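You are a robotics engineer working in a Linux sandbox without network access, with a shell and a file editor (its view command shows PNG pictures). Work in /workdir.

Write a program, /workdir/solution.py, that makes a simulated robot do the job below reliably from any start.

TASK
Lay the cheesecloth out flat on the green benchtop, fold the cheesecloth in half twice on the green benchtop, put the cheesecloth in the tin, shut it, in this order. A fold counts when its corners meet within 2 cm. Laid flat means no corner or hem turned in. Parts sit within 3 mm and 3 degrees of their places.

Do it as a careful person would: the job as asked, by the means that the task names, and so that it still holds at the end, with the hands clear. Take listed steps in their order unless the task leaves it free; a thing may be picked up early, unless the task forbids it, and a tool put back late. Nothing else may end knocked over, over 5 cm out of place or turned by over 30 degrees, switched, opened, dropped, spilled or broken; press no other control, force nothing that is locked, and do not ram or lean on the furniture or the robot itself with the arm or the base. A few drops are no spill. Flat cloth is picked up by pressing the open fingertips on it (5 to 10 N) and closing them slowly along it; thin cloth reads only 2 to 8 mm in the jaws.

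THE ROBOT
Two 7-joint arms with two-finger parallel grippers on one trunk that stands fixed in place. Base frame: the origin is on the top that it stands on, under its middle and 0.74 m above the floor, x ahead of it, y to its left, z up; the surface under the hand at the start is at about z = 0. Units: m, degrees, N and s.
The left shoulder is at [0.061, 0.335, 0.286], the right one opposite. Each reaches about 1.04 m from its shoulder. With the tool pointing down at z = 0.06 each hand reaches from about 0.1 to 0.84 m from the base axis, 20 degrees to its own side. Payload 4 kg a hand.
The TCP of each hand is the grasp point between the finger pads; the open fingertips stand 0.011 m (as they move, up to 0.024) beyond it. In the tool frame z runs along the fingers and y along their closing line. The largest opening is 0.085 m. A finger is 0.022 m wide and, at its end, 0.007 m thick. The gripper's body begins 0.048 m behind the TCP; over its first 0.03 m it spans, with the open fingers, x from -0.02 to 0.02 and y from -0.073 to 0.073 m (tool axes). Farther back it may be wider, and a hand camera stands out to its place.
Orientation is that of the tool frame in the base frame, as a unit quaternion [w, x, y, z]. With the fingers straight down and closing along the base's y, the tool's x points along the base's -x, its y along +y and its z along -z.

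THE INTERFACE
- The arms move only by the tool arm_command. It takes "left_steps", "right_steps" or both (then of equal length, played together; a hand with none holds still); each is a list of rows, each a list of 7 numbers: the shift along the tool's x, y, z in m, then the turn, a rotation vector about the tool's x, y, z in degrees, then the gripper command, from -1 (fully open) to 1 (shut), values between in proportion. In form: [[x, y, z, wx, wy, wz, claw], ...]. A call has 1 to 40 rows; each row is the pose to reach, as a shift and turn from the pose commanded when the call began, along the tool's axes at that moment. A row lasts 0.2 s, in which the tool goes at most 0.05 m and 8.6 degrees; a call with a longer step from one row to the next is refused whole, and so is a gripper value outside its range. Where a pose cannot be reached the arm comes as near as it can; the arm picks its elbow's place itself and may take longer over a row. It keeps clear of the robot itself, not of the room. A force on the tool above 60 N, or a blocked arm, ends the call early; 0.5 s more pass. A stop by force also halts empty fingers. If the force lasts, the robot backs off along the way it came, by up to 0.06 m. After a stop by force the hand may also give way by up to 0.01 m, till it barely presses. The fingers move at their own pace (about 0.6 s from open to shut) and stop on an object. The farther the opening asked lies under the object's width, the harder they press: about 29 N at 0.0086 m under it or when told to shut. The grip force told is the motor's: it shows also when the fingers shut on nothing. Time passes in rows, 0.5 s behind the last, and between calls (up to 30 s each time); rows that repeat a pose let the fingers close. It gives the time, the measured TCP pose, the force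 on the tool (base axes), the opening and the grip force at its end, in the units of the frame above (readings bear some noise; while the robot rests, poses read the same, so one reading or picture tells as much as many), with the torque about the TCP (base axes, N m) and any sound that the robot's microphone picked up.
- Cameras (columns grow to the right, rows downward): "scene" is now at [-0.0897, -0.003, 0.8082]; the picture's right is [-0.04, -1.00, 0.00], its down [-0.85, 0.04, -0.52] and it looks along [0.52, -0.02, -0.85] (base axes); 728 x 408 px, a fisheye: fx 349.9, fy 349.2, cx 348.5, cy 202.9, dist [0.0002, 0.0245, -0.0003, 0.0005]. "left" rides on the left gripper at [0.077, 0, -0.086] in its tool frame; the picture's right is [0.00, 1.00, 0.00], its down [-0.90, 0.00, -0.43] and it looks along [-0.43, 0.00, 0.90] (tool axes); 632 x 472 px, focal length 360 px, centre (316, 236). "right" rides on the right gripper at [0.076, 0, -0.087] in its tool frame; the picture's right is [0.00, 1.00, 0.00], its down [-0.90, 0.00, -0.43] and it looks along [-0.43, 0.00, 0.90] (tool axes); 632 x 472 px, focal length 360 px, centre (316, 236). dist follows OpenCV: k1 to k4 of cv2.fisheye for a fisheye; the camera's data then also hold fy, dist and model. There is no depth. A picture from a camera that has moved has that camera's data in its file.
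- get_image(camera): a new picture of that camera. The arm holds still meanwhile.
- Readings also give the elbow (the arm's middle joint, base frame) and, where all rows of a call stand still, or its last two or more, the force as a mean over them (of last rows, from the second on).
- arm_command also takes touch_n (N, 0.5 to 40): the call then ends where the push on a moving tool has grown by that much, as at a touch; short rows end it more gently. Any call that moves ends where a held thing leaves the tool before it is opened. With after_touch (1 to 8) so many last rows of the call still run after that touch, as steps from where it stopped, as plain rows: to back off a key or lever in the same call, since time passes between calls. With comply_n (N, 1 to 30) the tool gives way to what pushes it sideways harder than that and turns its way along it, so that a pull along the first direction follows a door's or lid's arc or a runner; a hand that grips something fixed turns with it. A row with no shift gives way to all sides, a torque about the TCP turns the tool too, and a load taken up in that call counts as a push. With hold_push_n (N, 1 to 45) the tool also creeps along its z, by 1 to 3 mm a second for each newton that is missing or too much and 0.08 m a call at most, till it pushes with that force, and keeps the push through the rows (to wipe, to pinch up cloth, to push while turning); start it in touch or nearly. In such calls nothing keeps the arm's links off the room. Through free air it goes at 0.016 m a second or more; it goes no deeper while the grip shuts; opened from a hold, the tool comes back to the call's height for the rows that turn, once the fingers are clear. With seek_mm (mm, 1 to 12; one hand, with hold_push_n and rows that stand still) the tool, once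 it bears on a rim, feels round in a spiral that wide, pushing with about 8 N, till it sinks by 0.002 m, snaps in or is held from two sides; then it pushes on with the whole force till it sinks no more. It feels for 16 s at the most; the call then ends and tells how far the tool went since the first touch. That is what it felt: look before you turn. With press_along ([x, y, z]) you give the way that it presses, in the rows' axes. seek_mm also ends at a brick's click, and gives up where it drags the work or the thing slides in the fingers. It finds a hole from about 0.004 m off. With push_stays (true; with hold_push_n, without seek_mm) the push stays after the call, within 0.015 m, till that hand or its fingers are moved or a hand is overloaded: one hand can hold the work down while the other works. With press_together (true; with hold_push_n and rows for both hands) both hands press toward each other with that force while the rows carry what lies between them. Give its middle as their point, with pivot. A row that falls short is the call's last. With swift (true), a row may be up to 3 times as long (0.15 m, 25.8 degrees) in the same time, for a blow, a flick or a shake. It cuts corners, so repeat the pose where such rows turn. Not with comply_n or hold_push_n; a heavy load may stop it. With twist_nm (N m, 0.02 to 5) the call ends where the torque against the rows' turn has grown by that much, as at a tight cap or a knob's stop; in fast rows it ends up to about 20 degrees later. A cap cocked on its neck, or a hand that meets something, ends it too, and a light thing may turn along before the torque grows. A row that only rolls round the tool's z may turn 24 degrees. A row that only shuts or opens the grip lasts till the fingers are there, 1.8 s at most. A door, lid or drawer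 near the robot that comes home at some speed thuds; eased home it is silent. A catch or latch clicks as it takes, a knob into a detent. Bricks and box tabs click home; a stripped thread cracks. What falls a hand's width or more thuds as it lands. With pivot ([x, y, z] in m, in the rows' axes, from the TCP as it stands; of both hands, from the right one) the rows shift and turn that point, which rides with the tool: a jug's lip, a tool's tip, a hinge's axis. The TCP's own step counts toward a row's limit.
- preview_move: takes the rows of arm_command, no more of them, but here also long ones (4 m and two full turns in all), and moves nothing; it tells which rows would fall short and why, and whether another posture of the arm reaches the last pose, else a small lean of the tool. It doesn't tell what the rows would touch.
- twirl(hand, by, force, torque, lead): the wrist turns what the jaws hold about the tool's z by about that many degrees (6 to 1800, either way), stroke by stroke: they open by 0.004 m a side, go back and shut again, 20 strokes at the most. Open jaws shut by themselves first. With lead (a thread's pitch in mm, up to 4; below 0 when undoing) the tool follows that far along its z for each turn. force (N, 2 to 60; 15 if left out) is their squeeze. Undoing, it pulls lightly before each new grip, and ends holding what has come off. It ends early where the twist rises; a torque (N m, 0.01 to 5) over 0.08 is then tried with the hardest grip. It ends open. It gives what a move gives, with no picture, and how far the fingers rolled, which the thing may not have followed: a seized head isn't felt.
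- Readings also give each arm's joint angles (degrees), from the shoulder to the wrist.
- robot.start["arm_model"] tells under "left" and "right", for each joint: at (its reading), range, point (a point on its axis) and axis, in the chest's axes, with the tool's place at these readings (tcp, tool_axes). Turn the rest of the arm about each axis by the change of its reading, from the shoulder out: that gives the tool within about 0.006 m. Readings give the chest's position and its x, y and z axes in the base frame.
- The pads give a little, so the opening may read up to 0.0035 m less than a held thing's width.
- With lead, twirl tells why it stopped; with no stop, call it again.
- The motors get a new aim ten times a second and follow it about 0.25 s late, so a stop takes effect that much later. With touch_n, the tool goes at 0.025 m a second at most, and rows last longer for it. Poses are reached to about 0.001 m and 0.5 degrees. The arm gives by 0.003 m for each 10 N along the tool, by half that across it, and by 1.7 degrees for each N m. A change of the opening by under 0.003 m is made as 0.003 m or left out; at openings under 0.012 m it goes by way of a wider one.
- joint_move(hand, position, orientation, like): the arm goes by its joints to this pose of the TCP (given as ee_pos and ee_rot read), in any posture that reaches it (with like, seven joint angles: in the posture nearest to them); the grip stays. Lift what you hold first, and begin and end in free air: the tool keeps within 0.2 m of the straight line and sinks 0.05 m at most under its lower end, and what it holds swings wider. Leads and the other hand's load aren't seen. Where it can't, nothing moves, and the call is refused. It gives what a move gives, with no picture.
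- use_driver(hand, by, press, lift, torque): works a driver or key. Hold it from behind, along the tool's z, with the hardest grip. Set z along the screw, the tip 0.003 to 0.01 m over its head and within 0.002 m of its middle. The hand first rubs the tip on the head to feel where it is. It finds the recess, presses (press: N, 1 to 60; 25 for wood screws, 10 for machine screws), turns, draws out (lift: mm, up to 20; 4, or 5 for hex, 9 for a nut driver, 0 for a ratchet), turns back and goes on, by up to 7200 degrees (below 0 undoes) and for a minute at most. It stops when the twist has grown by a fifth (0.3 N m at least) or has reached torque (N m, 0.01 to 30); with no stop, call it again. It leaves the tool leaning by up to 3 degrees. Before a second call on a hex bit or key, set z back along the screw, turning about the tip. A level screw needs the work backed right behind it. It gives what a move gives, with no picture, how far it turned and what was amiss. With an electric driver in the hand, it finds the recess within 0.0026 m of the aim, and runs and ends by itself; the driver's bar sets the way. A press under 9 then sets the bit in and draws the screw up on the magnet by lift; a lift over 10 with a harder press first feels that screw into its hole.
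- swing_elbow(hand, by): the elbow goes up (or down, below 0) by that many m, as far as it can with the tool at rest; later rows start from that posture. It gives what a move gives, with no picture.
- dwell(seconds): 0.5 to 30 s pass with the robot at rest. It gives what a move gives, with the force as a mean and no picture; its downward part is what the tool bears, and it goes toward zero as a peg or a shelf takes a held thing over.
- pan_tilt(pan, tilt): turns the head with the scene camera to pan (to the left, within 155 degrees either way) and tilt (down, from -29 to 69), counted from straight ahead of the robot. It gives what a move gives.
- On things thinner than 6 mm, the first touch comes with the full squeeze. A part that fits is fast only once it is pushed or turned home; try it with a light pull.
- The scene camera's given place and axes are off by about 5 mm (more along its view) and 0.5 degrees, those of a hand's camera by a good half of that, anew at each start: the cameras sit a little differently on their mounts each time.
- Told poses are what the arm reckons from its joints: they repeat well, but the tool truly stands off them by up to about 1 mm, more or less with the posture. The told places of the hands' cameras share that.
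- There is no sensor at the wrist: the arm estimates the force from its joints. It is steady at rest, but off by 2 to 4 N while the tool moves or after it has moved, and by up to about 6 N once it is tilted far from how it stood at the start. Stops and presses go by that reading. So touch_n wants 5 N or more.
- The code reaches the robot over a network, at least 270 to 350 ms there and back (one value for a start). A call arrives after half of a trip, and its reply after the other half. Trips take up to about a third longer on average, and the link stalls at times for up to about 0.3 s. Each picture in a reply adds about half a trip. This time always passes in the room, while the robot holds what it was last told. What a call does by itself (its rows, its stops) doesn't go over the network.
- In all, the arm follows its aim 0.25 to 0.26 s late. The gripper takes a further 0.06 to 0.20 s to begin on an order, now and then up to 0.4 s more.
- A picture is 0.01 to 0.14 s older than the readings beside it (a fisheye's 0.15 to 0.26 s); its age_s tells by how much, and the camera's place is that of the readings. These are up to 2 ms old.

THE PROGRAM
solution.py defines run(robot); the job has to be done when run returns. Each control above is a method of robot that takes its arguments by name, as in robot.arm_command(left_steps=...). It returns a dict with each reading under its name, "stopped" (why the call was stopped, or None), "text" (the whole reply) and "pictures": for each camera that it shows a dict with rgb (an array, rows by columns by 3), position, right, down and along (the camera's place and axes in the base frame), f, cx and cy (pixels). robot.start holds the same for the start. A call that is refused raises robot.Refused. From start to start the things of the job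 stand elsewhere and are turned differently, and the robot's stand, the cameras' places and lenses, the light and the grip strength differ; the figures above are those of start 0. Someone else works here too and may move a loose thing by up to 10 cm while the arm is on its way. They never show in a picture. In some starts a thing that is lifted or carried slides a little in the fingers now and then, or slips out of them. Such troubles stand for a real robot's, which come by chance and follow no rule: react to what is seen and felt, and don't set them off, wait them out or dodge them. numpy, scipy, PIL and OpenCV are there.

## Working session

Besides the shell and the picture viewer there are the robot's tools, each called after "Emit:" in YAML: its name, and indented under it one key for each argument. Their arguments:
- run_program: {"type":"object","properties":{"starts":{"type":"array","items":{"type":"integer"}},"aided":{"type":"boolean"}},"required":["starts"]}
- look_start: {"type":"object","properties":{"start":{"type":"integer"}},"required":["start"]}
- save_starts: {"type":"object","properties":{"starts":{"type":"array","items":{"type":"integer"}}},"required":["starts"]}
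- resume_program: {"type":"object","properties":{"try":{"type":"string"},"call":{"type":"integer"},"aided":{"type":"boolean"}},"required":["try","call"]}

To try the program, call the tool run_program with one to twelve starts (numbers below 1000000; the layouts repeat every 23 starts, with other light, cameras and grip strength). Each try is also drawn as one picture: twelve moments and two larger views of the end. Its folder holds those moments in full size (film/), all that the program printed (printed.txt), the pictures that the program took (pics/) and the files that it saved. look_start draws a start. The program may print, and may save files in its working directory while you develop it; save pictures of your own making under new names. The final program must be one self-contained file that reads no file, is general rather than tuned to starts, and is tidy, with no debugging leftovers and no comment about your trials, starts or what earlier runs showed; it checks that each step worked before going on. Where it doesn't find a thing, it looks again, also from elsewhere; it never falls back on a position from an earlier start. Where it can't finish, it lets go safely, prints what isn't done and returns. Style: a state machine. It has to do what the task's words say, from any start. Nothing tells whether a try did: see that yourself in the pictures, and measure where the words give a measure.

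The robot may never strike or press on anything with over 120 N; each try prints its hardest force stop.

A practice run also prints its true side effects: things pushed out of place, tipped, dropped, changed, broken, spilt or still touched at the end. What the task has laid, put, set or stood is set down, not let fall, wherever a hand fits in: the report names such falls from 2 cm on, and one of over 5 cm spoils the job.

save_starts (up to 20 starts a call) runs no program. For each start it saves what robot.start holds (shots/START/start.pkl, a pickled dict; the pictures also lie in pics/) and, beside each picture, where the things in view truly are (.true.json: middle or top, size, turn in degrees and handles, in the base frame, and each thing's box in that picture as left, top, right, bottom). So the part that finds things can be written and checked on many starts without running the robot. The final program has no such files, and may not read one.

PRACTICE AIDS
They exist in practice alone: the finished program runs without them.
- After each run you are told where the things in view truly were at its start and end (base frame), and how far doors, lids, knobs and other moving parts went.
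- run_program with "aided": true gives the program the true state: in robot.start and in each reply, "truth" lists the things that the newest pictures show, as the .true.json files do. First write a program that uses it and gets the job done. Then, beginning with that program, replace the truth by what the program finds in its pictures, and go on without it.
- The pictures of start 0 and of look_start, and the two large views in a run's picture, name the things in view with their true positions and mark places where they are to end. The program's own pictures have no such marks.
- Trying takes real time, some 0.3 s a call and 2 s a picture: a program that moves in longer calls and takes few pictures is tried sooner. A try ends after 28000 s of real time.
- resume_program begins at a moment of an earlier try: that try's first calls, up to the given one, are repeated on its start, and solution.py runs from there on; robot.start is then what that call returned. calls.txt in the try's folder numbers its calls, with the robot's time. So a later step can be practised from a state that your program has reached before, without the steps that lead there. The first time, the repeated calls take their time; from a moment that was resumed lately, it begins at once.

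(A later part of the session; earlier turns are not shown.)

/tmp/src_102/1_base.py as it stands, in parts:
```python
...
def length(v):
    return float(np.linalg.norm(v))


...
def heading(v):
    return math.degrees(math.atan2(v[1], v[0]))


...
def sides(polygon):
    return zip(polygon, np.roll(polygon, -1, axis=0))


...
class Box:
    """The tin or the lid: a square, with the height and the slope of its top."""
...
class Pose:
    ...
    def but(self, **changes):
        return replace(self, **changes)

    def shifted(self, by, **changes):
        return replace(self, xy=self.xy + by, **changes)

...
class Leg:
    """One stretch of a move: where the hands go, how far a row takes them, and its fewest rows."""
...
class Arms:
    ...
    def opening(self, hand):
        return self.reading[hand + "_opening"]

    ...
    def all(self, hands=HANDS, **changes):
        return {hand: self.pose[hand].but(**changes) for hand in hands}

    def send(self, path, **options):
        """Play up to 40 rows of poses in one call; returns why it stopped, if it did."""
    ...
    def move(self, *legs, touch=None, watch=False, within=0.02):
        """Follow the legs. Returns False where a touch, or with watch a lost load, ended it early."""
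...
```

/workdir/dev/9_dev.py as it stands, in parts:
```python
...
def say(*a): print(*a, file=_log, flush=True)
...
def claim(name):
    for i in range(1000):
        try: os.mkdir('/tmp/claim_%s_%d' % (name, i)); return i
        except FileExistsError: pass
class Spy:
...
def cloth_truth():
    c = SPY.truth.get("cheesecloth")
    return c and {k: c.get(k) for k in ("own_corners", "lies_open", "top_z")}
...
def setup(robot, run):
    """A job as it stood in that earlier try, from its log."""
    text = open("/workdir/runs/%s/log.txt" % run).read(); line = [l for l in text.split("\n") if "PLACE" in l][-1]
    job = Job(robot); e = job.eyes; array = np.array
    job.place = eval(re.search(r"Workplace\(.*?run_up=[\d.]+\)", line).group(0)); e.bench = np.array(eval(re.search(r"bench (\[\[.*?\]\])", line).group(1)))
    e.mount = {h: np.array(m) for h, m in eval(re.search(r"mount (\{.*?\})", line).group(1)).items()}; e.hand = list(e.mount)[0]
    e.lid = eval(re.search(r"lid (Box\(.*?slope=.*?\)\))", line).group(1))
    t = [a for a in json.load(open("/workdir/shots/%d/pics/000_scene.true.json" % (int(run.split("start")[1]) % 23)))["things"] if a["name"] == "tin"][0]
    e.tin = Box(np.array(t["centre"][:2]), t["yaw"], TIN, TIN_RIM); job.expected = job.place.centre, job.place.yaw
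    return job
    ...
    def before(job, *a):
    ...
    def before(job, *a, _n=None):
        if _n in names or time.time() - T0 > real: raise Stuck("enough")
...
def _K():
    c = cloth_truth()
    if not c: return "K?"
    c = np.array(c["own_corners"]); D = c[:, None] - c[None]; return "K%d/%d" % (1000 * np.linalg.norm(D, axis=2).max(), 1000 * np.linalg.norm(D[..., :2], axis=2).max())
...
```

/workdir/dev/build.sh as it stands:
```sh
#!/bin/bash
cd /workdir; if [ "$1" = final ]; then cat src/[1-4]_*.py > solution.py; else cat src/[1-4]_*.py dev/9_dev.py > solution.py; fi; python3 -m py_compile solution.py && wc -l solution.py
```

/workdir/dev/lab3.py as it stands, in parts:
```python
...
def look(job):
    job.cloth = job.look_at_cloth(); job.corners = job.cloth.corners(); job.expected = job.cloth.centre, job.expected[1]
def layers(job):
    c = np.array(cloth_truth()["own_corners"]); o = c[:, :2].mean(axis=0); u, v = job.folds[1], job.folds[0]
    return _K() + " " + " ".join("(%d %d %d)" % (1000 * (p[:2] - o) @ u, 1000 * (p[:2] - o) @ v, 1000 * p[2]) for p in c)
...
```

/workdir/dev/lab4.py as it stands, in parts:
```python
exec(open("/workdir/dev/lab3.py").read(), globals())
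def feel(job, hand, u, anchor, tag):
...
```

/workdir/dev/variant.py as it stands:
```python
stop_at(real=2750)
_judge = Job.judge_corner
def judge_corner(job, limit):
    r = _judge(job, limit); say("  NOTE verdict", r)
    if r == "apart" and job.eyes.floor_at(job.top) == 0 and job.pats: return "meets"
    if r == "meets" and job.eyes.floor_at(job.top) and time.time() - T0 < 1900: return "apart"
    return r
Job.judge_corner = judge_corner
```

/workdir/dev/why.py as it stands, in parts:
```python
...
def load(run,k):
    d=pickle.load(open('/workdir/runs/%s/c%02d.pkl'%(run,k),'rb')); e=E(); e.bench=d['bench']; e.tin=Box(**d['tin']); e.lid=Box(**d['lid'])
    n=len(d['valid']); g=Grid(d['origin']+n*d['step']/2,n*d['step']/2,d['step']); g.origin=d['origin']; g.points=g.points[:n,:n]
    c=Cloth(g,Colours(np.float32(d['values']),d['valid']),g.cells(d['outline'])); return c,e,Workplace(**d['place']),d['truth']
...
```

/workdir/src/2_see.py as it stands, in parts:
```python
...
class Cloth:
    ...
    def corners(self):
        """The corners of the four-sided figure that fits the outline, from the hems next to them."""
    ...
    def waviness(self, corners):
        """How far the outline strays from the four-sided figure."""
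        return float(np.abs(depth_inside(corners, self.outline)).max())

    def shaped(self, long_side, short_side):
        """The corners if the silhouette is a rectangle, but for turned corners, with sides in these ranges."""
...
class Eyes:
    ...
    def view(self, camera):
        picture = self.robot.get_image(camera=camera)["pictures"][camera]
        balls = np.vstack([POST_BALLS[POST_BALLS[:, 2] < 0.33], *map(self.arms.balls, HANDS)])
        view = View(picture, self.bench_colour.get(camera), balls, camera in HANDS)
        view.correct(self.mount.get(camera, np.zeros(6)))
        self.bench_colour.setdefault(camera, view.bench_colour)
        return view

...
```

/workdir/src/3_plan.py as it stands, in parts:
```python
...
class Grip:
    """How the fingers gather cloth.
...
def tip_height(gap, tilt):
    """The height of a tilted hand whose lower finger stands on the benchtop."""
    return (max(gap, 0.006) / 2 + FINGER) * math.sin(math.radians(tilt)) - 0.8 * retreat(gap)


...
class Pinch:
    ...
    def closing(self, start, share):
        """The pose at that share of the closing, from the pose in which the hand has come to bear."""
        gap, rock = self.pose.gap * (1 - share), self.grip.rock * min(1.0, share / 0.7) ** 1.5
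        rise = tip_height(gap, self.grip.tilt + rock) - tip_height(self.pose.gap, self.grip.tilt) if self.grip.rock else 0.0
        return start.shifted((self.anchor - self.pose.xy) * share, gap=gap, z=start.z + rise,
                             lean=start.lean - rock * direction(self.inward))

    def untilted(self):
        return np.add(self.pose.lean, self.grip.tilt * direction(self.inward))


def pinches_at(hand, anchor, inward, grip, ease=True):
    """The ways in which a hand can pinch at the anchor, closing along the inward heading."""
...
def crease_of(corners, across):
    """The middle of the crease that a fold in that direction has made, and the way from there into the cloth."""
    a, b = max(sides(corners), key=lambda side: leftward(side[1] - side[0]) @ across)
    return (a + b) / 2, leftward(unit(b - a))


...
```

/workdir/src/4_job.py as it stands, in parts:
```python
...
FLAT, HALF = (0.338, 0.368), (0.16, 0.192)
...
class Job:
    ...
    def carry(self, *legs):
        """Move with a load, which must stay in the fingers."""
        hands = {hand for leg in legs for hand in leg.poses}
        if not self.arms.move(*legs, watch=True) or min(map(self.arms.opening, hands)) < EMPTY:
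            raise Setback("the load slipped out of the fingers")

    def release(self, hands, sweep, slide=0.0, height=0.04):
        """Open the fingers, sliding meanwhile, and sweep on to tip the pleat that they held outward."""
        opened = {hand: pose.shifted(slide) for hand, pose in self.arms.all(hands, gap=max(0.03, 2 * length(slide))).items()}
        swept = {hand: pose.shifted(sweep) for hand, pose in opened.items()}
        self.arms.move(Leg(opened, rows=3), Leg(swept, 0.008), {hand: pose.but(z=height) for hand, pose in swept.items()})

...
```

```bash
cd /workdir; python3 dev/st.py 096,101,102,103,088,087,086 | cut -c1-150 | grep -v HELD | head -90; grep -h "VARY stow" runs/*/log.txt | sort | uniq -c
```

```text
324 left lean [-2.0, -2.0] ops ['0.0048', '0.0048', '0.0048', '0.0048', '0.0648', '0.0644']
   before    (   0   0  1) ( -10 -12  1) ( -16  -7  2) (  -8 -12  8) K18/18
326 left lean [-2.0, -2.0] ops ['0.0048', '0.0048', '0.0048', '0.0048', '0.0657', '0.0648']
   before    (   0   0  6) (   0   0  8) (  -4  -6 12) (   1  -5 15) K10/7
330 left lean [-3.0, 0.0] ops ['0.0038', '0.0038', '0.0038', '0.0038', '0.0651', '0.0644']
   before    (   0   0  1) (   0   0  6) ( -12  -6 11) (  -2  -3 18) K17/13
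332 left lean [-4.0, -5.0] ops ['0.0307', '0.0165', '0.0', '0.0', '0.0299', '0.0299']
   before    (   0   0  1) (   3  12  9) (  -8   3 15) (   3   8 18) K19/15
332 left lean [-4.0, -4.0] ops ['0.0041', '0.0041', '0.0041', '0.0041', '0.0647', '0.0641']
   before    (   0   0  1) (   8 -12 11) (  -7  -1 20) (  -2  -6 23) K22/19
333 left lean [-2.0, -2.0] ops ['0.004', '0.004', '0.004', '0.004', '0.0655', '0.0649']
   before    (   0   0  1) (  -2   2  3) ( -12   4 11) (   2  11 20) K22/16
335 right lean [-2.0, 2.0] ops ['0.0083', '0.0083', '0.0083', '0.0083', '0.064', '0.064']
   before    (   0   0  1) (   7  10  1) (  -4   4  2) (   0   0 10) K15/13
346 left lean [-2.0, 6.0] ops ['0.0367', '0.0031', '0.0031', '0.0031', '0.0031', '0.0303']
   before    (   0   0  4) (   0  -1 10) ( -10 -10 14) ( -28   8 20) K34/31
   RELEASED  (   0   0  5) (   0  -2  8) ( -16  -5 12) ( -31   9 19) K35/33
347 left lean [0.0, 6.0] ops ['0.0369', '0.0036', '0.0036', '0.0036', '0.0036', '0.0304']
   before    (   0   0  1) (   4  -7  1) (  -7  -5 32) (  -4  -7 35) K35/12
   RELEASED  (   0   0  5) (   1  -3  7) (  -8  -7 14) (   4  -9 17) K15/13
349 left lean [-0.0, 6.0] ops ['0.0366', '0.003', '0.0022', '0.0022', '0.0022', '0.0303']
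   before    (   0   0  1) (   3   2  3) ( -16   4 27) (  -7  -3 27) K31/20
   RELEASED  (   0   0  5) (   0  -2 11) ( -35   5 25) (  -8 -11 30) K40/35
353 left lean [4.0, 5.0] ops ['0.0372', '0.0044', '0.0021', '0.0021', '0.0021', '0.03']
   before    (   0   0  2) (   0  -9  2) (  -3   3 14) ( -24   4 28) K38/28
   RELEASED  (   0   0  7) (  -1  -6  8) (  -3  -1 21) ( -36  12 23) K42/39
355 left lean [6.0, 2.0] ops ['0.0365', '0.0041', '0.0032', '0.0035', '0.0035', '0.0305']
   before    (   0   0  1) (   1 -11  3) (  -3  -8  6) ( -16  -1 16) K23/19
   RELEASED  (   0   0  5) (   3 -20  7) ( -15 -15 13) ( -26 -13 15) K31/30
357 left lean [-3.0, 5.0] ops ['0.0368', '0.0038', '0.0035', '0.0035', '0.0038', '0.0301']
   before    (   0   0  1) (   6  20  1) (  -6  27 17) (  -5   0 18) K32/28
   RELEASED  (   0   0  5) (   1  19  5) ( -29  35 20) ( -29  14 18) K48/45
358 right lean [-1.0, -6.0] ops ['0.0367', '0.0028', '0.0028', '0.0028', '0.0028', '0.03']
   before    (   0   0  1) (   0  -1 10) (   2   5 15) ( -54  -7 29) K61/58
   RELEASED  (   0   0  5) (  -3  -3 16) ( -60   7 18) ( -73   4 12) K74/73
333 left lean [-1.0, 7.0] ops ['0.034', '0.0076', '0.0048', '0.0048', '0.0053', '0.0304']
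   before    (   0   0  1) (   2   0  3) (  11   6 10) (   5  -7 18) K19/14
   RELEASED  (   0   0  5) (   1   0  7) (   4   5 14) (  -2  -7 23) K19/14
t23 left lean [-2.0, 2.0] ops ['0.0044', '0.0044', '0.066', '0.0648', '0.0852', '0.0852']
   before    (   0   0  1) ( -22  -7  1) (  -7  -1  3) ( -14  -4  9) K23/23
t37 left lean [-2.0, -2.0] ops ['0.0039', '0.0039', '0.0647', '0.064', '0.0853', '0.0853']
   before    (   0   0  1) (   1   2  3) (   1  -1  4) (  -2 -12  5) K15/15
t39 left lean [-2.0, -2.0] ops ['0.0042', '0.0042', '0.0642', '0.0642', '0.0851', '0.0851']
   before    (   0   0  1) (   1  -5  2) ( -13  -4  4) (  -9  -2 13) K15/15
rt1 left lean [-2.0, -2.0] ops ['0.0', '0.0665', '0.0651', '0.0651', '0.0851', '0.0851']
   before    (   0   0  1) (  -1   4  2) (  -9   4  8) (   0   5 22) K21/10
t13 right lean [5.0, 9.0] ops ['0.0639', '0.0656', '0.0656', '0.0656', '0.0852', '0.0852']
   before    (   0   0  1) (  10   3  1) (   3   3  2) (   0   0 14) K16/11
t14 left lean [-13.0, -9.0] ops ['0.0264', '0.0168', '0.0', '0.0301', '0.0301', '0.0851']
   before    (   0   0  1) (   0   1  2) (   1  -1 10) (   2 -14 12) K18/15
t14 left lean [-17.0, -11.0] ops ['0.0', '0.0669', '0.0659', '0.0659', '0.0851', '0.0851']
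   before    (   0   0  1) (   0   0  4) (   0   0  6) (  -6 -10 14) K18/13
t15 left lean [-2.0, 2.0] ops ['0.0', '0.0672', '0.0659', '0.0659', '0.0853', '0.0853']
   before    (   0   0  1) (  -1  -4  1) (  -1  -6  2) (  73  19  3) K79/79
t16 left lean [-2.0, -2.0] ops ['0.0', '0.0673', '0.0655', '0.0655', '0.0851', '0.0851']
   before    (   0   0  1) (  -6  -7  2) (  -8  -5  6) (   4  -5  7) K13/13
t17 left lean [-12.0, -9.0] ops ['0.0', '0.0672', '0.0664', '0.0664', '0.0852', '0.0852']
   before    (   0   0  1) (  -5   3  2) ( -11  -4 11) (  -1 -12 14) K19/15
t17 left lean [-2.0, 2.0] ops ['0.066', '0.066', '0.0848', '0.0848', '0.0848', '0.0848']
   before    (   0   0  2) ( -11  -6  4) (  -7  -4  5) (  -3  -3 13) K13/12
t18 left lean [-2.0, -2.0] ops ['0.0', '0.066', '0.0651', '0.0651', '0.0852', '0.0852']
   before    (   0   0  1) (  -1   2  2) (  -3  -1  4) (  -1  11 10) K14/13
t19 left lean [-2.0, -2.0] ops ['0.0655', '0.0655', '0.0851', '0.0851', '0.0851', '0.0851']
   before    (   0   0  1) (   2   0  3) (   3  17  6) (  -6   0  6) K19/19
t20 left lean [-2.0, -2.0] ops ['0.0', '0.0667', '0.066', '0.066', '0.0849', '0.0849']
   before    (   0   0  1) (   3  -1  3) (  -7   2  6) (  84  28  8) K95/95
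t21 left lean [-2.0, -2.0] ops ['0.0', '0.0672', '0.0664', '0.0664', '0.0851', '0.0851']
   before    (   0   0  1) (   8  13  1) (   3   6  4) (   4  -6  6) K21/20
t22 left lean [-2.0, -2.0] ops ['0.0', '0.0668', '0.0665', '0.0665', '0.0851', '0.0851']
   before    (   0   0  1) (   3   4  2) (  -3  -4  4) (   2  -8 22) K24/13
rt1 left lean [0.0, -3.0] ops ['0.0508', '0.0099', '0.0099', '0.0099', '0.0099', '0.0299']
   before    (   0   0  1) (   0   5  3) (  17   3  7) (   9  -6 14) K19/17
   RELEASED  (   0   0  5) ( -57 -91  5) (  14-113  9) (  17  54  5) K168/168
rt1 left lean [-0.0, -3.0] ops ['0.0508', '0.0069', '0.0037', '0.0037', '0.0037', '0.0304']
   before    (   0   0  1) (  -8  -5  3) (   3  -7  5) (  -2  -9 11) K13/12
   RELEASED  (   0   0  5) (  -7 -20  7) (  -2 -16  8) ( -18 -10  8) K22/21
t11 left lean [-0.0, -3.0] ops ['0.05', '0.0088', '0.008', '0.008', '0.008', '0.03']
   before    (   0   0  1) (   1   1  3) (  12   3  8) (  19  -1  9) K20/19
   RELEASED  (   0   0  5) ( -94 -88  5) (   3  51  5) ( -24-115  5) K170/170
t11 left lean [0.0, -3.0] ops ['0.05', '0.0105', '0.0092', '0.0092', '0.0092', '0.0305']
   before    (   0   0  1) (  -4  -4 12) (   4   3 16) (  -2   0 19) K18/12
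   RELEASED  (   0   0  5) ( -68-114  5) ( -44 -49  5) (   0 -15 47) K133/133
t11 left lean [0.0, -3.0] ops ['0.0505', '0.0088', '0.0032', '0.0032', '0.0032', '0.03']
   before    (   0   0  1) (   4 -10  2) (  10   0  5) ( -10 -12 27) K33/24
   RELEASED  (   0   0  5) (   9 -19  5) (  10 -17 10) ( -11 -35 30) K44/37
rt3 left lean [2.0, 2.0] ops ['0.0504', '0.0099', '0.0099', '0.0099', '0.0099', '0.0299']
   before    (   0   0  1) (   2  -4  3) (  12   0  4) (   7 -10 18) K21/13
   RELEASED  (   0   0  9) ( 142-138  1) ( 138 -22  1) ( -32   9 21) K230/229
rt4 left lean [0.0, -3.0] ops ['0.0505', '0.0099', '0.0099', '0.0099', '0.0099', '0.0301']
   before    (   0   0  1) (   0  -1  3) (  13   2  6) (   8   5 17) K18/13
      9   VARY stow {'STOW_BITE': 0.04}
      1   VARY stow {'STOW_BITE': 0.05, 'STOW_TILT': 6, 'STOW_SWEEP': 0.02}
      2   VARY stow {'STOW_BITE': 0.05}
      3   VARY stow {'STOW_SIGN': -1}
      4   VARY stow {'STOW_SIGN': 1}
      1   VARY stow {'STOW_TURN': 0, 'STOW_SWEEP': 0}
      1   VARY stow {'STOW_TURN': 180, 'STOW_SWEEP': 0.02}
      1   VARY stow {'tag': 'Cf', 'shares': (0.45,), 'bite': 0.04, 'STOW_SIDE': 1, 'STOW_FLIP': True, 'push': 7, 'tilt': 1.5, 'rock': 4}
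      2   VARY stow {'tag': 'Df', 'shares': (0.45,), 'bite': 0.04, 'STOW_SIDE': 0, 'STOW_FLIP': True, 'push': 7, 'tilt': 1.5, 'rock': 4}
      1   VARY stow {'tag': 'Dn', 'shares': (0.45,), 'bite': 0.04, 'STOW_SIDE': 0, 'STOW_FLIP': False, 'push': 7, 'tilt': 1.5, 'rock': 4}
      1   VARY stow {'tag': 'K', 'shares': (0,), 'bite': 0.05, 'STOW_FLIP': False, 'push': 7, 'tilt': 1.5, 'rock': 4}
      3   VARY stow {'tag': 'K50', 'shares': (0,), 'bite': 0.05, 'tilt': 3, 'push': 14, 'sweep': 0.02}
      2   VARY stow {'tag': 'K64', 'shares': (0,), 'bite': 0.064, 'tilt': 3, 'push': 12, 'sweep': 0.035}
      3   VARY stow {'tag': 'K78', 'shares': (0,), 'bite': 0.078, 'tilt': 2.5, 'push': 12, 'sweep': 0.045}
```

```bash
cd /workdir; for d in runs/102_start333 runs/103_start333 runs/099_start333 runs/100_start333; do echo == $d; grep -h "NOTE\|OPENING" $d/log.txt | cut -c1-140 | head -24; done; for d in runs/104_start3{79,82,83,84,85,89}; do echo $d; grep -n "STATE stow" $d/log.txt | head -3; done; head -5 runs/104_start384/calls.txt; ls runs/104_start384/pics | tail -30 | tr '\n' ' '
```

```text
== runs/102_start333
  OPENING 3.2
  NOTE folded 15 K32/24 (-4 -11 26) (-1 -4 1) (-4 9 1) (11 7 8)
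  NOTE Grip(bite=0.028, margin=0.008, tilt=7, rock=16, push=10) 0.5
  OPENING 4.0
  NOTE pinched 22 K24/21 (-8 -2 20) (0 -8 1) (-4 5 1) (11 4 8)
  NOTE high op4.0 24 K23/20 (-7 -1 20) (0 -8 1) (-4 4 1) (11 5 8)
  NOTE released 26 K21/20 (-8 0 13) (0 -8 1) (-3 4 1) (11 4 9)
  NOTE slid [0.001, -0.002] 6 K18/18 (-7 2 9) (0 -10 1) (-4 4 1) (10 3 8)
  NOTE Grip(bite=0.022, margin=0.008, tilt=9, rock=14, push=10) 0.3
  OPENING 8.4
  NOTE pinched 43 K20/20 (-9 3 8) (1 -10 1) (-2 3 1) (10 3 9)
  NOTE high op8.4 45 K20/20 (-10 2 7) (3 -10 1) (-3 3 1) (9 4 9)
  NOTE released 47 K21/21 (-11 2 8) (4 -10 1) (-2 3 1) (9 4 8)
  NOTE slid [0.001, -0.003] 14 K21/21 (-11 2 8) (3 -10 1) (-2 3 1) (9 4 8)
  NOTE Grip(bite=0.036, margin=0.008, tilt=6, rock=16, push=10) 0.7
  OPENING 4.0
  NOTE pinched 65 K21/21 (-11 2 7) (4 -9 1) (-2 3 1) (9 3 10)
  NOTE high op3.6 67 K22/22 (-12 3 7) (4 -9 1) (-2 3 1) (9 3 9)
  NOTE released 69 K22/22 (-12 3 8) (3 -8 1) (-1 4 1) (9 1 10)
  NOTE slid [0.001, -0.001] 7 K21/21 (-11 3 8) (3 -9 1) (-1 4 1) (9 1 10)
== runs/103_start333
  OPENING 5.3
  NOTE verdict sticks up
  NOTE verdict sticks up
  NOTE verdict apart
  OPENING 4.8
  NOTE verdict sticks up
  NOTE verdict meets
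  OPENING 2.1
== runs/099_start333
  OPENING 6.3
  NOTE [[242.0, -161.0, 1.0], [244.0, 191.0, 1.0], [232.0, 188.0, 1.0], [242.0, -164.0, 3.0]]
  OPENING 11.1
  NOTE [[242.0, -151.0, 1.0], [238.0, 204.0, 1.0], [229.0, 203.0, 1.0], [242.0, -154.0, 3.0]]
  OPENING 4.8
  NOTE [[242.0, -144.0, 1.0], [241.0, 209.0, 1.0], [233.0, 208.0, 1.0], [242.0, -146.0, 3.0]]
  OPENING 3.2
  NOTE [[243.0, -138.0, 1.0], [241.0, 215.0, 1.0], [233.0, 213.0, 1.0], [244.0, -141.0, 2.0]]
  OPENING 15.1
  NOTE [[244.0, -129.0, 1.0], [235.0, 226.0, 1.0], [226.0, 226.0, 1.0], [245.0, -131.0, 2.0]]
  OPENING 3.2
  NOTE folded 78 K25/23 (-9 4 1) (3 -6 16) (13 0 10) (-7 3 3)
  NOTE slid [-0.001, -0.0] -2 K25/24 (-10 3 1) (4 -6 16) (13 0 10) (-7 3 3)
  NOTE slid [-0.0, -0.002] 2 K25/24 (-9 4 1) (3 -6 16) (13 -1 10) (-7 3 2)
== runs/100_start333
  NOTE air l in91 lean u2.52 v0.15 tip u-22.0 z64.7 F u1.2 v-2.1 z-0.1 T v0.196 u0.165 op43.7
  NOTE down l in91 lean u2.29 v0.02 tip u-21.5 z1.2 F u0.2 v-2.0 z-0.6 T v-0.130 u0.367 op43.7
  NOTE press l in91 lean u2.52 v0.14 tip u-23.4 z-1.8 F u5.0 v1.0 z21.7 T v-0.406 u0.209 op45.6
  NOTE tilt-2 l in91 lean u1.03 v0.24 tip u-21.9 z-2.0 F u4.0 v0.8 z21.8 T v-0.766 u0.220 op45.6
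  NOTE tilt+2 l in91 lean u0.80 v0.01 tip u-29.2 z-3.7 F u-0.8 v0.1 z18.7 T v0.371 u0.330 op47.3
  NOTE tilt+2 l in91 lean u2.86 v0.04 tip u-30.5 z-4.1 F u-2.1 v-0.2 z21.7 T v0.424 u0.221 op47.7
  NOTE tilt-2 l in91 lean u0.69 v0.12 tip u-30.4 z-4.4 F u-3.2 v-0.8 z21.7 T v0.471 u0.343 op47.7
  NOTE shut l in91 lean u6.65 v0.20 tip u-9.3 z0.9 F u-4.7 v-0.7 z21.8 T v-0.085 u0.198 op4.0
  NOTE up l in91 lean u1.04 v-0.45 tip u0.4 z3.8 F u2.3 v-0.1 z-3.8 T v0.273 u-0.093 op4.0
  NOTE air r in90 lean u2.18 v0.24 tip u-21.4 z65.1 F u0.0 v0.5 z-0.9 T v-0.100 u0.009 op44.3
  NOTE down r in90 lean u2.52 v-0.22 tip u-21.8 z1.0 F u-1.3 v-0.2 z-0.5 T v-0.211 u0.078 op44.3
  NOTE press r in90 lean u1.95 v-0.10 tip u-22.1 z-1.9 F u-4.4 v2.6 z21.7 T v-0.123 u0.299 op46.0
  NOTE tilt-2 r in90 lean u1.03 v0.12 tip u-20.6 z-2.0 F u-1.6 v2.8 z21.0 T v-0.401 u0.087 op46.8
  NOTE tilt+2 r in90 lean u2.29 v-0.11 tip u-22.4 z-1.9 F u-2.7 v1.6 z21.8 T v-0.063 u0.329 op46.0
  NOTE tilt+2 r in90 lean u3.55 v0.13 tip u-24.2 z-2.3 F u-5.8 v0.7 z22.1 T v0.397 u0.363 op46.8
  NOTE tilt-2 r in90 lean u2.18 v0.13 tip u-22.7 z-2.0 F u-3.3 v2.1 z21.8 T v0.059 u0.061 op46.4
  NOTE shut r in90 lean u7.68 v0.05 tip u-4.8 z0.9 F u-8.9 v-0.2 z19.3 T v0.189 u0.072 op6.1
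  NOTE up r in90 lean u0.35 v-0.46 tip u-0.4 z12.9 F u-0.6 v1.2 z-0.8 T v-0.159 u-0.121 op4.8
  NOTE air r in-87 lean u2.29 v0.05 tip u-23.1 z66.2 F u-0.6 v1.7 z-1.3 T v-0.097 u-0.334 op43.7
  NOTE down r in-87 lean u2.29 v0.04 tip u-22.1 z0.6 F u-0.3 v-0.8 z0.6 T v-0.002 u0.050 op43.7
  NOTE press r in-87 lean u2.52 v-0.07 tip u-23.8 z-1.8 F u4.2 v-4.0 z23.3 T v-0.246 u-0.110 op45.6
  NOTE tilt-2 r in-87 lean u1.14 v0.14 tip u-22.7 z-1.9 F u4.7 v-2.9 z22.8 T v-0.600 u-0.013 op46.0
  NOTE tilt+2 r in-87 lean u2.18 v-0.19 tip u-24.8 z-1.8 F u3.0 v-2.9 z22.3 T v-0.191 u0.013 op45.1
  NOTE tilt+2 r in-87 lean u3.44 v-0.28 tip u-26.6 z-2.3 F u1.4 v-2.3 z21.9 T v0.196 u0.108 op46.0
runs/104_start379
156:STATE stow t=257.9 real=703
170:STATE stow t=277.6 real=761
463:STATE stow t=738.9 real=1931
runs/104_start382
194:STATE stow t=307.4 real=791
208:STATE stow t=325.0 real=854
runs/104_start383
455:STATE stow t=780.4 real=2195
469:STATE stow t=801.9 real=2245
runs/104_start384
146:STATE stow t=239.5 real=641
160:STATE stow t=258.6 real=710
runs/104_start385
320:STATE stow t=518.1 real=1382
334:STATE stow t=536.3 real=1411
583:STATE stow t=936.2 real=2400
runs/104_start389
160:STATE stow t=270.4 real=706
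176:STATE stow t=303.6 real=824
335:STATE stow t=561.5 real=1538
1 6.2 s arm_command
2 16.4 s joint_move
3 20.0 s joint_move
4 21.4 s pan_tilt
5 21.6 s get_image
262_left.json 262_left.png 266_left.json 266_left.png 274_left.json 274_left.png 277_left.json 277_left.png 282_left.json 282_left.png 292_left.json 292_left.png 296_left.json 296_left.png 306_left.json 306_left.png 328_left.json 328_left.png 332_scene.json 332_scene.png 335_left.json 335_left.png 337_left.json 337_left.png 349_left.json 349_left.png 364_left.json 364_left.png 383_left.json 383_left.png 
```

```bash
cd /workdir; cp -r src /tmp/src_104; cat > dev/lab5.py <<'EOF'
exec(open("/workdir/dev/lab3.py").read(), globals())
def packet(robot, run, call):
    job = setup(robot, run); text = open("/workdir/runs/%s/log.txt" % run).read(); text = text[:text.index("    #%d " % call)]
    k = text.count("  SHAPE"); d = pickle.load(open("/workdir/runs/%s/c%02d.pkl" % (run, k), "rb"))
    job.corners = np.array(eval(re.findall(r"corners (\[\[.*?\]\])\n", text)[-1])); job.folds = [crease_of(job.corners, f)[1] for f in d["folds"]]
    job.eyes.tin = Box(**d["tin"]); job.eyes.lid = Box(**d["lid"]); job.before = np.array(d["truth"]["own_corners"]); return job
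def shift(job, tag, hand):
    job.eyes.view(hand); c = np.array(cloth_truth()["own_corners"]); o = np.argsort(job.before[:, 2]); u = job.folds[1]
    say("  NOTE", tag, "op%.1f" % (1000 * job.arms.opening(hand)), [int(1000 * (a - b)[:2] @ u) for a, b in zip(c[o], job.before[o])], _K())
def experiment(robot):
    q = json.load(open("/workdir/dev/queue.json")); run, call, values, more = q["trials"][claim(q["name"])]
    job = packet(robot, run, call); arms = job.arms; hand = "left"; grip = Grip(*values); say("  NOTE", run, grip, more)
    mid, u = crease_of(job.corners, job.folds[1]); edge = mid + more.get("aside", 0.0) * job.folds[0]
    p = min(pinches_at(hand, edge + grip.bite * u, heading(u), grip), key=lambda p: p.cost + abs(p.pose.yaw - arms.pose[hand].yaw) / 100)
    arms.move(Leg({hand: p.pose.but(z=0.025)}, rows=3)); arms.move({hand: p.pose.but(z=0.002 + tip_height(p.pose.gap, grip.tilt))}, touch=14)
    arms.send([arms.all([hand])] * 5, hold_push_n=grip.push)
    if more.get("look"): shift(job, "pressed", hand)
    start = arms.pose[hand]; rows = [{hand: p.closing(start, s)} for s in (*np.linspace(0, 1, more.get("rows", 9))[1:], 1.0)]
    if "back" in more: rows = [{hand: r[hand].shifted(-more["back"] * s * u)} for r, s in zip(rows, (*np.linspace(0, 1, more.get("rows", 9))[1:], 1.0))]
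    arms.send(rows, hold_push_n=grip.push); shift(job, "shut", hand); now = arms.pose[hand]
    job.carry(Leg({hand: now.but(z=now.z + 0.02, lean=p.untilted())}, 0.01), Leg({hand: now.shifted(-0.08 * u, z=0.06, lean=p.untilted())}, 0.02)); shift(job, "drawn", hand)
EOF
cp dev/lab5.py dev/variant.py; dev/build.sh
cat > dev/q.py <<'EOF'
import json,sys,time
def q(*trials): json.dump(dict(name='q%d'%time.time(),trials=trials),open('/workdir/dev/queue.json','w'))
EOF
python3 -c "
exec(open('dev/q.py').read()); R='104_start384',103
q((*R,(0.026,0.008,7.5,15,10),{'look':1}),(*R,(0.026,0.008,7.5,15,22),{}),(*R,(0.04,0.008,5.5,12,22),{}),(*R,(0.026,0.008,10,15,10),{}))"
```

```text
2189 solution.py
```

Emit:
resume_program:
  try: "104_start384"
  call: 103
  aided: true

```text
start 384: the program ran to its end; ended at 275 s after 8 calls; force stops 0; side effects: strain cloth is still touched; picture: runs/105_start384/film.png
truly, at the start (base frame, m): cheesecloth middle [0.419, -0.075, 0.018], its own corners [[0.356, -0.158, 0.001], [0.34, -0.028, 0.001], [0.341, -0.03, 0.013], [0.549, -0.152, 0.001]], 28% lying open; green benchtop top [0.28, -0.05, 0.0], turned -90.0 degrees; cloth tin top [0.439, 0.36, 0.004], turned -14.0 degrees; tin middle [0.439, 0.36, 0.023], turned -14.0 degrees; blue tin lid middle [0.453, -0.452, 0.022], turned -162.0 degrees
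truly, at the end (base frame, m): cheesecloth middle [0.367, 0.081, 0.015], its own corners [[0.269, 0.012, 0.004], [0.271, 0.013, 0.015], [0.265, 0.04, 0.018], [0.273, 0.015, 0.001]], 24% lying open; green benchtop top [0.28, -0.05, 0.0], turned -90.0 degrees; cloth tin top [0.439, 0.36, 0.004], turned -14.0 degrees; tin middle [0.439, 0.36, 0.023], turned -14.0 degrees; blue tin lid middle [0.453, -0.452, 0.022], turned -162.0 degrees
```

```bash
cd /workdir; cat runs/105_*/log.txt | cut -c1-200; ls runs/105_*/pics
```

```text
  NOTE 104_start384 Grip(bite=0.026, margin=0.008, tilt=7.5, rock=15, push=10) {'look': 1}
    #1 t=265.2 rows=3   ('l', [0.367, 0.084, 0.049], [1.0, 0.0, -1.0], 0.0343, [27, 34, -8])
    #2 t=266.8 rows=1 {'touch_n': 14}  ('l', [0.368, 0.083, 0.028], [1.0, 1.0, -1.0], 0.0343, [27, 37, -8])
    #3 t=268.6 rows=5 {'hold_push_n': 10}  ('l', [0.368, 0.083, 0.025], [1.0, 3.0, 9.0], 0.0348, [28, 38, -8])
    #4 get_image {'camera': 'left'}
  NOTE pressed op34.8 [0, 0, 0, 0] K20/11
    #5 t=271.7 rows=9 {'hold_push_n': 10}  ('l', [0.366, 0.074, 0.025], [1.0, 4.0, 5.0], 0.0033, [3, 44, -29])
    #6 get_image {'camera': 'left'}
  NOTE shut op3.3 [9, 10, 10, 0] K25/22
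    #7 t=274.5 rows=8   ('l', [0.382, 0.142, 0.081], [1.0, -0.0, -1.0], 0.0029, [28, 29, -2])
    #8 get_image {'camera': 'left'}
  NOTE drawn op2.9 [-81, -80, -81, -96] K31/28
END t=274.5 real=23 {"own_corners": [[0.269, 0.012, 0.004], [0.271, 0.013, 0.015], [0.265, 0.04, 0.018], [0.273, 0.015, 0.001]], "lies_open": 0.24, "top_z": 0.07} {'name': 'blue tin lid', 'centre': [0
138_left.json
138_left.png
140_left.json
140_left.png
142_left.json
142_left.png
```

```bash
cd /workdir; ls /tmp | grep claim_q; python3 -c "
import cv2,numpy as np
ims=[cv2.imread('runs/105_start384/pics/%d_left.png'%k)[150:400,166:466] for k in (138,140,142)]
cv2.imwrite('/tmp/a.png',cv2.resize(np.hstack(ims),None,fx=1.8,fy=1.8,interpolation=cv2.INTER_CUBIC))"
```

```text
claim_q1798340876_0
```

View /tmp/a.png

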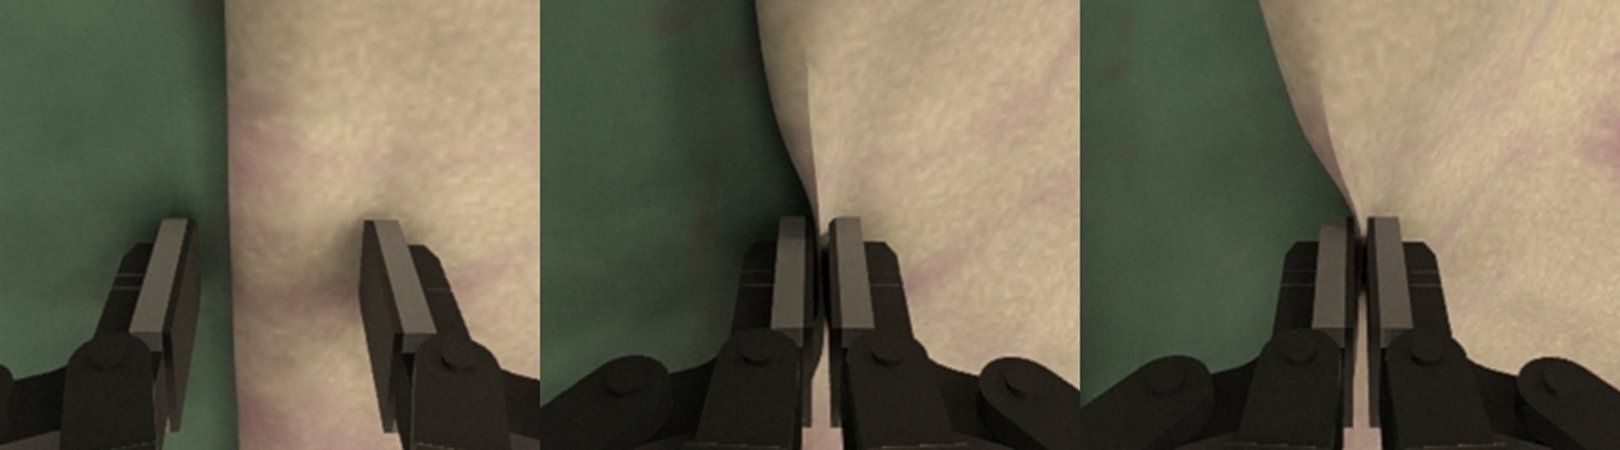

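Emit:
resume_program:
  try: "104_start384"
  call: 103
  aided: true

```text
start 384: the program ran to its end; ended at 275 s after 7 calls; force stops 0; side effects: strain cloth is still touched; picture: runs/106_start384/film.png
truly, at the start (base frame, m): cheesecloth middle [0.419, -0.075, 0.018], its own corners [[0.356, -0.158, 0.001], [0.34, -0.028, 0.001], [0.341, -0.03, 0.013], [0.549, -0.152, 0.001]], 28% lying open; green benchtop top [0.28, -0.05, 0.0], turned -90.0 degrees; cloth tin top [0.439, 0.36, 0.004], turned -14.0 degrees; tin middle [0.439, 0.36, 0.023], turned -14.0 degrees; blue tin lid middle [0.453, -0.452, 0.022], turned -162.0 degrees
truly, at the end (base frame, m): cheesecloth middle [0.365, 0.076, 0.014], its own corners [[0.265, 0.008, 0.004], [0.268, 0.009, 0.015], [0.261, 0.042, 0.018], [0.269, 0.011, 0.001]], 25% lying open; green benchtop top [0.28, -0.05, 0.0], turned -90.0 degrees; cloth tin top [0.439, 0.36, 0.004], turned -14.0 degrees; tin middle [0.439, 0.36, 0.023], turned -14.0 degrees; blue tin lid middle [0.453, -0.452, 0.022], turned -162.0 degrees
```

Emit:
resume_program:
  try: "104_start384"
  call: 103
  aided: true

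```text
start 384: the program ran to its end; ended at 276 s after 7 calls; force stops 0; side effects: strain cloth is still touched; picture: runs/107_start384/film.png
truly, at the start (base frame, m): cheesecloth middle [0.419, -0.075, 0.018], its own corners [[0.356, -0.158, 0.001], [0.34, -0.028, 0.001], [0.341, -0.03, 0.013], [0.549, -0.152, 0.001]], 28% lying open; green benchtop top [0.28, -0.05, 0.0], turned -90.0 degrees; cloth tin top [0.439, 0.36, 0.004], turned -14.0 degrees; tin middle [0.439, 0.36, 0.023], turned -14.0 degrees; blue tin lid middle [0.453, -0.452, 0.022], turned -162.0 degrees
truly, at the end (base frame, m): cheesecloth middle [0.366, 0.082, 0.02], its own corners [[0.267, 0.02, 0.004], [0.269, 0.021, 0.014], [0.266, 0.035, 0.017], [0.271, 0.022, 0.001]], 22% lying open; green benchtop top [0.28, -0.05, 0.0], turned -90.0 degrees; cloth tin top [0.439, 0.36, 0.004], turned -14.0 degrees; tin middle [0.439, 0.36, 0.023], turned -14.0 degrees; blue tin lid middle [0.453, -0.452, 0.022], turned -162.0 degrees
```

Emit:
resume_program:
  try: "104_start384"
  call: 103
  aided: true

```text
start 384: the program ran to its end; ended at 275 s after 7 calls; force stops 0; side effects: strain cloth is still touched; picture: runs/108_start384/film.png
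truly, at the start (base frame, m): cheesecloth middle [0.419, -0.075, 0.018], its own corners [[0.356, -0.158, 0.001], [0.34, -0.028, 0.001], [0.341, -0.03, 0.013], [0.549, -0.152, 0.001]], 28% lying open; green benchtop top [0.28, -0.05, 0.0], turned -90.0 degrees; cloth tin top [0.439, 0.36, 0.004], turned -14.0 degrees; tin middle [0.439, 0.36, 0.023], turned -14.0 degrees; blue tin lid middle [0.453, -0.452, 0.022], turned -162.0 degrees
truly, at the end (base frame, m): cheesecloth middle [0.366, 0.078, 0.016], its own corners [[0.268, 0.009, 0.004], [0.27, 0.01, 0.015], [0.264, 0.042, 0.019], [0.272, 0.012, 0.001]], 24% lying open; green benchtop top [0.28, -0.05, 0.0], turned -90.0 degrees; cloth tin top [0.439, 0.36, 0.004], turned -14.0 degrees; tin middle [0.439, 0.36, 0.023], turned -14.0 degrees; blue tin lid middle [0.453, -0.452, 0.022], turned -162.0 degrees
```

```bash
cd /workdir; cat > dev/nn.sh <<'EOF'
for d in $(ls -d /workdir/runs/* | tail -$1); do echo $(basename $d | cut -c1-3) $(grep -h "NOTE\|CRASH\|Error\|Setback" $d/log.txt | sed 's/NOTE//; s/104_start//; s/Grip//; s/[a-z]*=//g') ; done
EOF
bash dev/nn.sh 4
```

```text
105 384 (0.026, 0.008, 7.5, 15, 10) {'look': 1} pressed op34.8 [0, 0, 0, 0] K20/11 shut op3.3 [9, 10, 10, 0] K25/22 drawn op2.9 [-81, -80, -81, -96] K31/28
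106 384 (0.026, 0.008, 7.5, 15, 22) {} shut op2.0 [6, 7, 6, -5] K26/24 drawn op2.0 [-76, -75, -77, -97] K36/34
107 384 (0.04, 0.008, 5.5, 12, 22) {} shut op10.8 [0, 1, 0, 0] K20/14 drawn op10.3 [-87, -87, -89, -91] K21/15
108 384 (0.026, 0.008, 10, 15, 10) {} shut op2.0 [10, 11, 10, -1] K27/24 drawn op2.0 [-78, -77, -78, -98] K36/33
```

```bash
cd /workdir; cat >> dev/variant.py <<'EOF'
    if "sweep" in more:
        now = arms.pose[hand]; job.carry(Leg({hand: now.shifted(-0.05 * u, z=0.02)}, 0.015), Leg({hand: now.shifted(-0.07 * u, z=more.get("z", 0.01))}, 0.012))
        job.release([hand], -more["sweep"] * u, -more.get("slide", 0.0) * u, 0.07); job.expected = job.corners.mean(axis=0) - 0.14 * u, heading(u)
        job.eyes.boxes_moved = lambda v: False; look(job); c = job.corners
        say("  NOTE released", _K(), "top", cloth_truth()["top_z"], "sides", [int(1000 * length(b - a)) for a, b in sides(c)], "shaped", job.cloth.shaped(HALF, HALF) is not None, "wavy %d" % (1000 * job.cloth.waviness(c)))
EOF
python3 -c "
exec(open('dev/q.py').read()); R='104_start384',103
q((*R,(0.04,0.008,5.5,12,14),{'sweep':0.03}),(*R,(0.04,0.008,4.3,8,22),{'sweep':0.015}),(*R,(0.04,0.008,6.7,15,22),{}),(*R,(0.047,0.008,4.8,11,22),{'sweep':0.04}),(*R,(0.034,0.008,6.2,13,22),{}))"
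```

```text
(no output)
```

Emit:
resume_program:
  try: "104_start384"
  call: 103
  aided: true

```text
start 384: the program ran to its end; ended at 284 s after 11 calls; force stops 0; side effects: none; picture: runs/109_start384/film.png
truly, at the start (base frame, m): cheesecloth middle [0.419, -0.075, 0.018], its own corners [[0.356, -0.158, 0.001], [0.34, -0.028, 0.001], [0.341, -0.03, 0.013], [0.549, -0.152, 0.001]], 28% lying open; green benchtop top [0.28, -0.05, 0.0], turned -90.0 degrees; cloth tin top [0.439, 0.36, 0.004], turned -14.0 degrees; tin middle [0.439, 0.36, 0.023], turned -14.0 degrees; blue tin lid middle [0.453, -0.452, 0.022], turned -162.0 degrees
truly, at the end (base frame, m): cheesecloth middle [0.379, 0.13, 0.004], its own corners [[0.278, 0.046, 0.005], [0.286, 0.067, 0.013], [0.277, 0.108, 0.018], [0.282, 0.049, 0.001]], 29% lying open; green benchtop top [0.28, -0.05, 0.0], turned -90.0 degrees; cloth tin top [0.441, 0.371, 0.004], turned -14.0 degrees; tin middle [0.441, 0.371, 0.023], turned -14.0 degrees; blue tin lid middle [0.453, -0.452, 0.022], turned -162.0 degrees
```

Emit:
resume_program:
  try: "104_start384"
  call: 103
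  aided: true

```text
start 384: the program ran to its end; ended at 284 s after 11 calls; force stops 0; side effects: none; picture: runs/110_start384/film.png
truly, at the start (base frame, m): cheesecloth middle [0.419, -0.075, 0.018], its own corners [[0.356, -0.158, 0.001], [0.34, -0.028, 0.001], [0.341, -0.03, 0.013], [0.549, -0.152, 0.001]], 28% lying open; green benchtop top [0.28, -0.05, 0.0], turned -90.0 degrees; cloth tin top [0.439, 0.36, 0.004], turned -14.0 degrees; tin middle [0.439, 0.36, 0.023], turned -14.0 degrees; blue tin lid middle [0.453, -0.452, 0.022], turned -162.0 degrees
truly, at the end (base frame, m): cheesecloth middle [0.379, 0.137, 0.004], its own corners [[0.277, 0.071, 0.005], [0.279, 0.072, 0.014], [0.275, 0.089, 0.016], [0.281, 0.073, 0.001]], 26% lying open; green benchtop top [0.28, -0.05, 0.0], turned -90.0 degrees; cloth tin top [0.439, 0.36, 0.004], turned -14.0 degrees; tin middle [0.439, 0.36, 0.023], turned -14.0 degrees; blue tin lid middle [0.453, -0.452, 0.022], turned -162.0 degrees
```

Emit:
resume_program:
  try: "104_start384"
  call: 103
  aided: true

```text
start 384: the program ran to its end; ended at 275 s after 7 calls; force stops 0; side effects: strain cloth is still touched; picture: runs/111_start384/film.png
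truly, at the start (base frame, m): cheesecloth middle [0.419, -0.075, 0.018], its own corners [[0.356, -0.158, 0.001], [0.34, -0.028, 0.001], [0.341, -0.03, 0.013], [0.549, -0.152, 0.001]], 28% lying open; green benchtop top [0.28, -0.05, 0.0], turned -90.0 degrees; cloth tin top [0.439, 0.36, 0.004], turned -14.0 degrees; tin middle [0.439, 0.36, 0.023], turned -14.0 degrees; blue tin lid middle [0.453, -0.452, 0.022], turned -162.0 degrees
truly, at the end (base frame, m): cheesecloth middle [0.366, 0.081, 0.021], its own corners [[0.265, 0.022, 0.004], [0.269, 0.026, 0.014], [0.265, 0.039, 0.017], [0.269, 0.025, 0.001]], 22% lying open; green benchtop top [0.28, -0.05, 0.0], turned -90.0 degrees; cloth tin top [0.439, 0.36, 0.004], turned -14.0 degrees; tin middle [0.439, 0.36, 0.023], turned -14.0 degrees; blue tin lid middle [0.453, -0.452, 0.022], turned -162.0 degrees
```

Emit:
resume_program:
  try: "104_start384"
  call: 103
  aided: true

```text
start 384: the program ran to its end; ended at 284 s after 11 calls; force stops 0; side effects: none; picture: runs/112_start384/film.png
truly, at the start (base frame, m): cheesecloth middle [0.419, -0.075, 0.018], its own corners [[0.356, -0.158, 0.001], [0.34, -0.028, 0.001], [0.341, -0.03, 0.013], [0.549, -0.152, 0.001]], 28% lying open; green benchtop top [0.28, -0.05, 0.0], turned -90.0 degrees; cloth tin top [0.439, 0.36, 0.004], turned -14.0 degrees; tin middle [0.439, 0.36, 0.023], turned -14.0 degrees; blue tin lid middle [0.453, -0.452, 0.022], turned -162.0 degrees
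truly, at the end (base frame, m): cheesecloth middle [0.379, 0.127, 0.004], its own corners [[0.277, 0.043, 0.005], [0.285, 0.067, 0.014], [0.276, 0.108, 0.018], [0.281, 0.046, 0.001]], 29% lying open; green benchtop top [0.28, -0.05, 0.0], turned -90.0 degrees; cloth tin top [0.443, 0.376, 0.004], turned -14.0 degrees; tin middle [0.443, 0.376, 0.023], turned -14.0 degrees; blue tin lid middle [0.453, -0.452, 0.022], turned -162.0 degrees
```

Emit:
resume_program:
  try: "104_start384"
  call: 103
  aided: true

```text
start 384: the program ran to its end; ended at 275 s after 7 calls; force stops 0; side effects: strain cloth is still touched; picture: runs/113_start384/film.png
truly, at the start (base frame, m): cheesecloth middle [0.419, -0.075, 0.018], its own corners [[0.356, -0.158, 0.001], [0.34, -0.028, 0.001], [0.341, -0.03, 0.013], [0.549, -0.152, 0.001]], 28% lying open; green benchtop top [0.28, -0.05, 0.0], turned -90.0 degrees; cloth tin top [0.439, 0.36, 0.004], turned -14.0 degrees; tin middle [0.439, 0.36, 0.023], turned -14.0 degrees; blue tin lid middle [0.453, -0.452, 0.022], turned -162.0 degrees
truly, at the end (base frame, m): cheesecloth middle [0.363, 0.071, 0.014], its own corners [[0.263, 0.003, 0.004], [0.265, 0.004, 0.015], [0.258, 0.037, 0.018], [0.267, 0.006, 0.001]], 24% lying open; green benchtop top [0.28, -0.05, 0.0], turned -90.0 degrees; cloth tin top [0.439, 0.36, 0.004], turned -14.0 degrees; tin middle [0.439, 0.36, 0.023], turned -14.0 degrees; blue tin lid middle [0.453, -0.452, 0.022], turned -162.0 degrees
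```

```bash
cd /workdir; bash dev/nn.sh 5
```

```text
109 384 (0.04, 0.008, 5.5, 12, 14) {'sweep': 0.03} shut op10.8 [11, 12, 8, 0] K25/23 drawn op10.8 [-69, -68, -82, -91] K36/34 released K63/62 top 0.021 sides [200, 188, 180, 205] shaped False wavy 21
110 384 (0.04, 0.008, 4.3, 8, 22) {'sweep': 0.015} shut op11.2 [0, 1, 0, -1] K21/14 drawn op10.8 [-89, -88, -89, -95] K21/17 released K22/18 top 0.021 sides [188, 176, 178, 184] shaped True wavy 9
111 384 (0.04, 0.008, 6.7, 15, 22) {} shut op8.8 [0, 0, -2, -5] K22/17 drawn op7.7 [-90, -89, -93, -95] K21/17
112 384 (0.047, 0.008, 4.8, 11, 22) {'sweep': 0.04} shut op10.8 [13, 14, 10, 3] K24/22 drawn op10.3 [-65, -64, -77, -85] K34/32 released K66/65 top 0.021 sides [201, 188, 180, 207] shaped False wavy 22
113 384 (0.034, 0.008, 6.2, 13, 22) {} shut op3.5 [10, 10, 10, 1] K24/21 drawn op2.0 [-71, -70, -71, -91] K37/34
```

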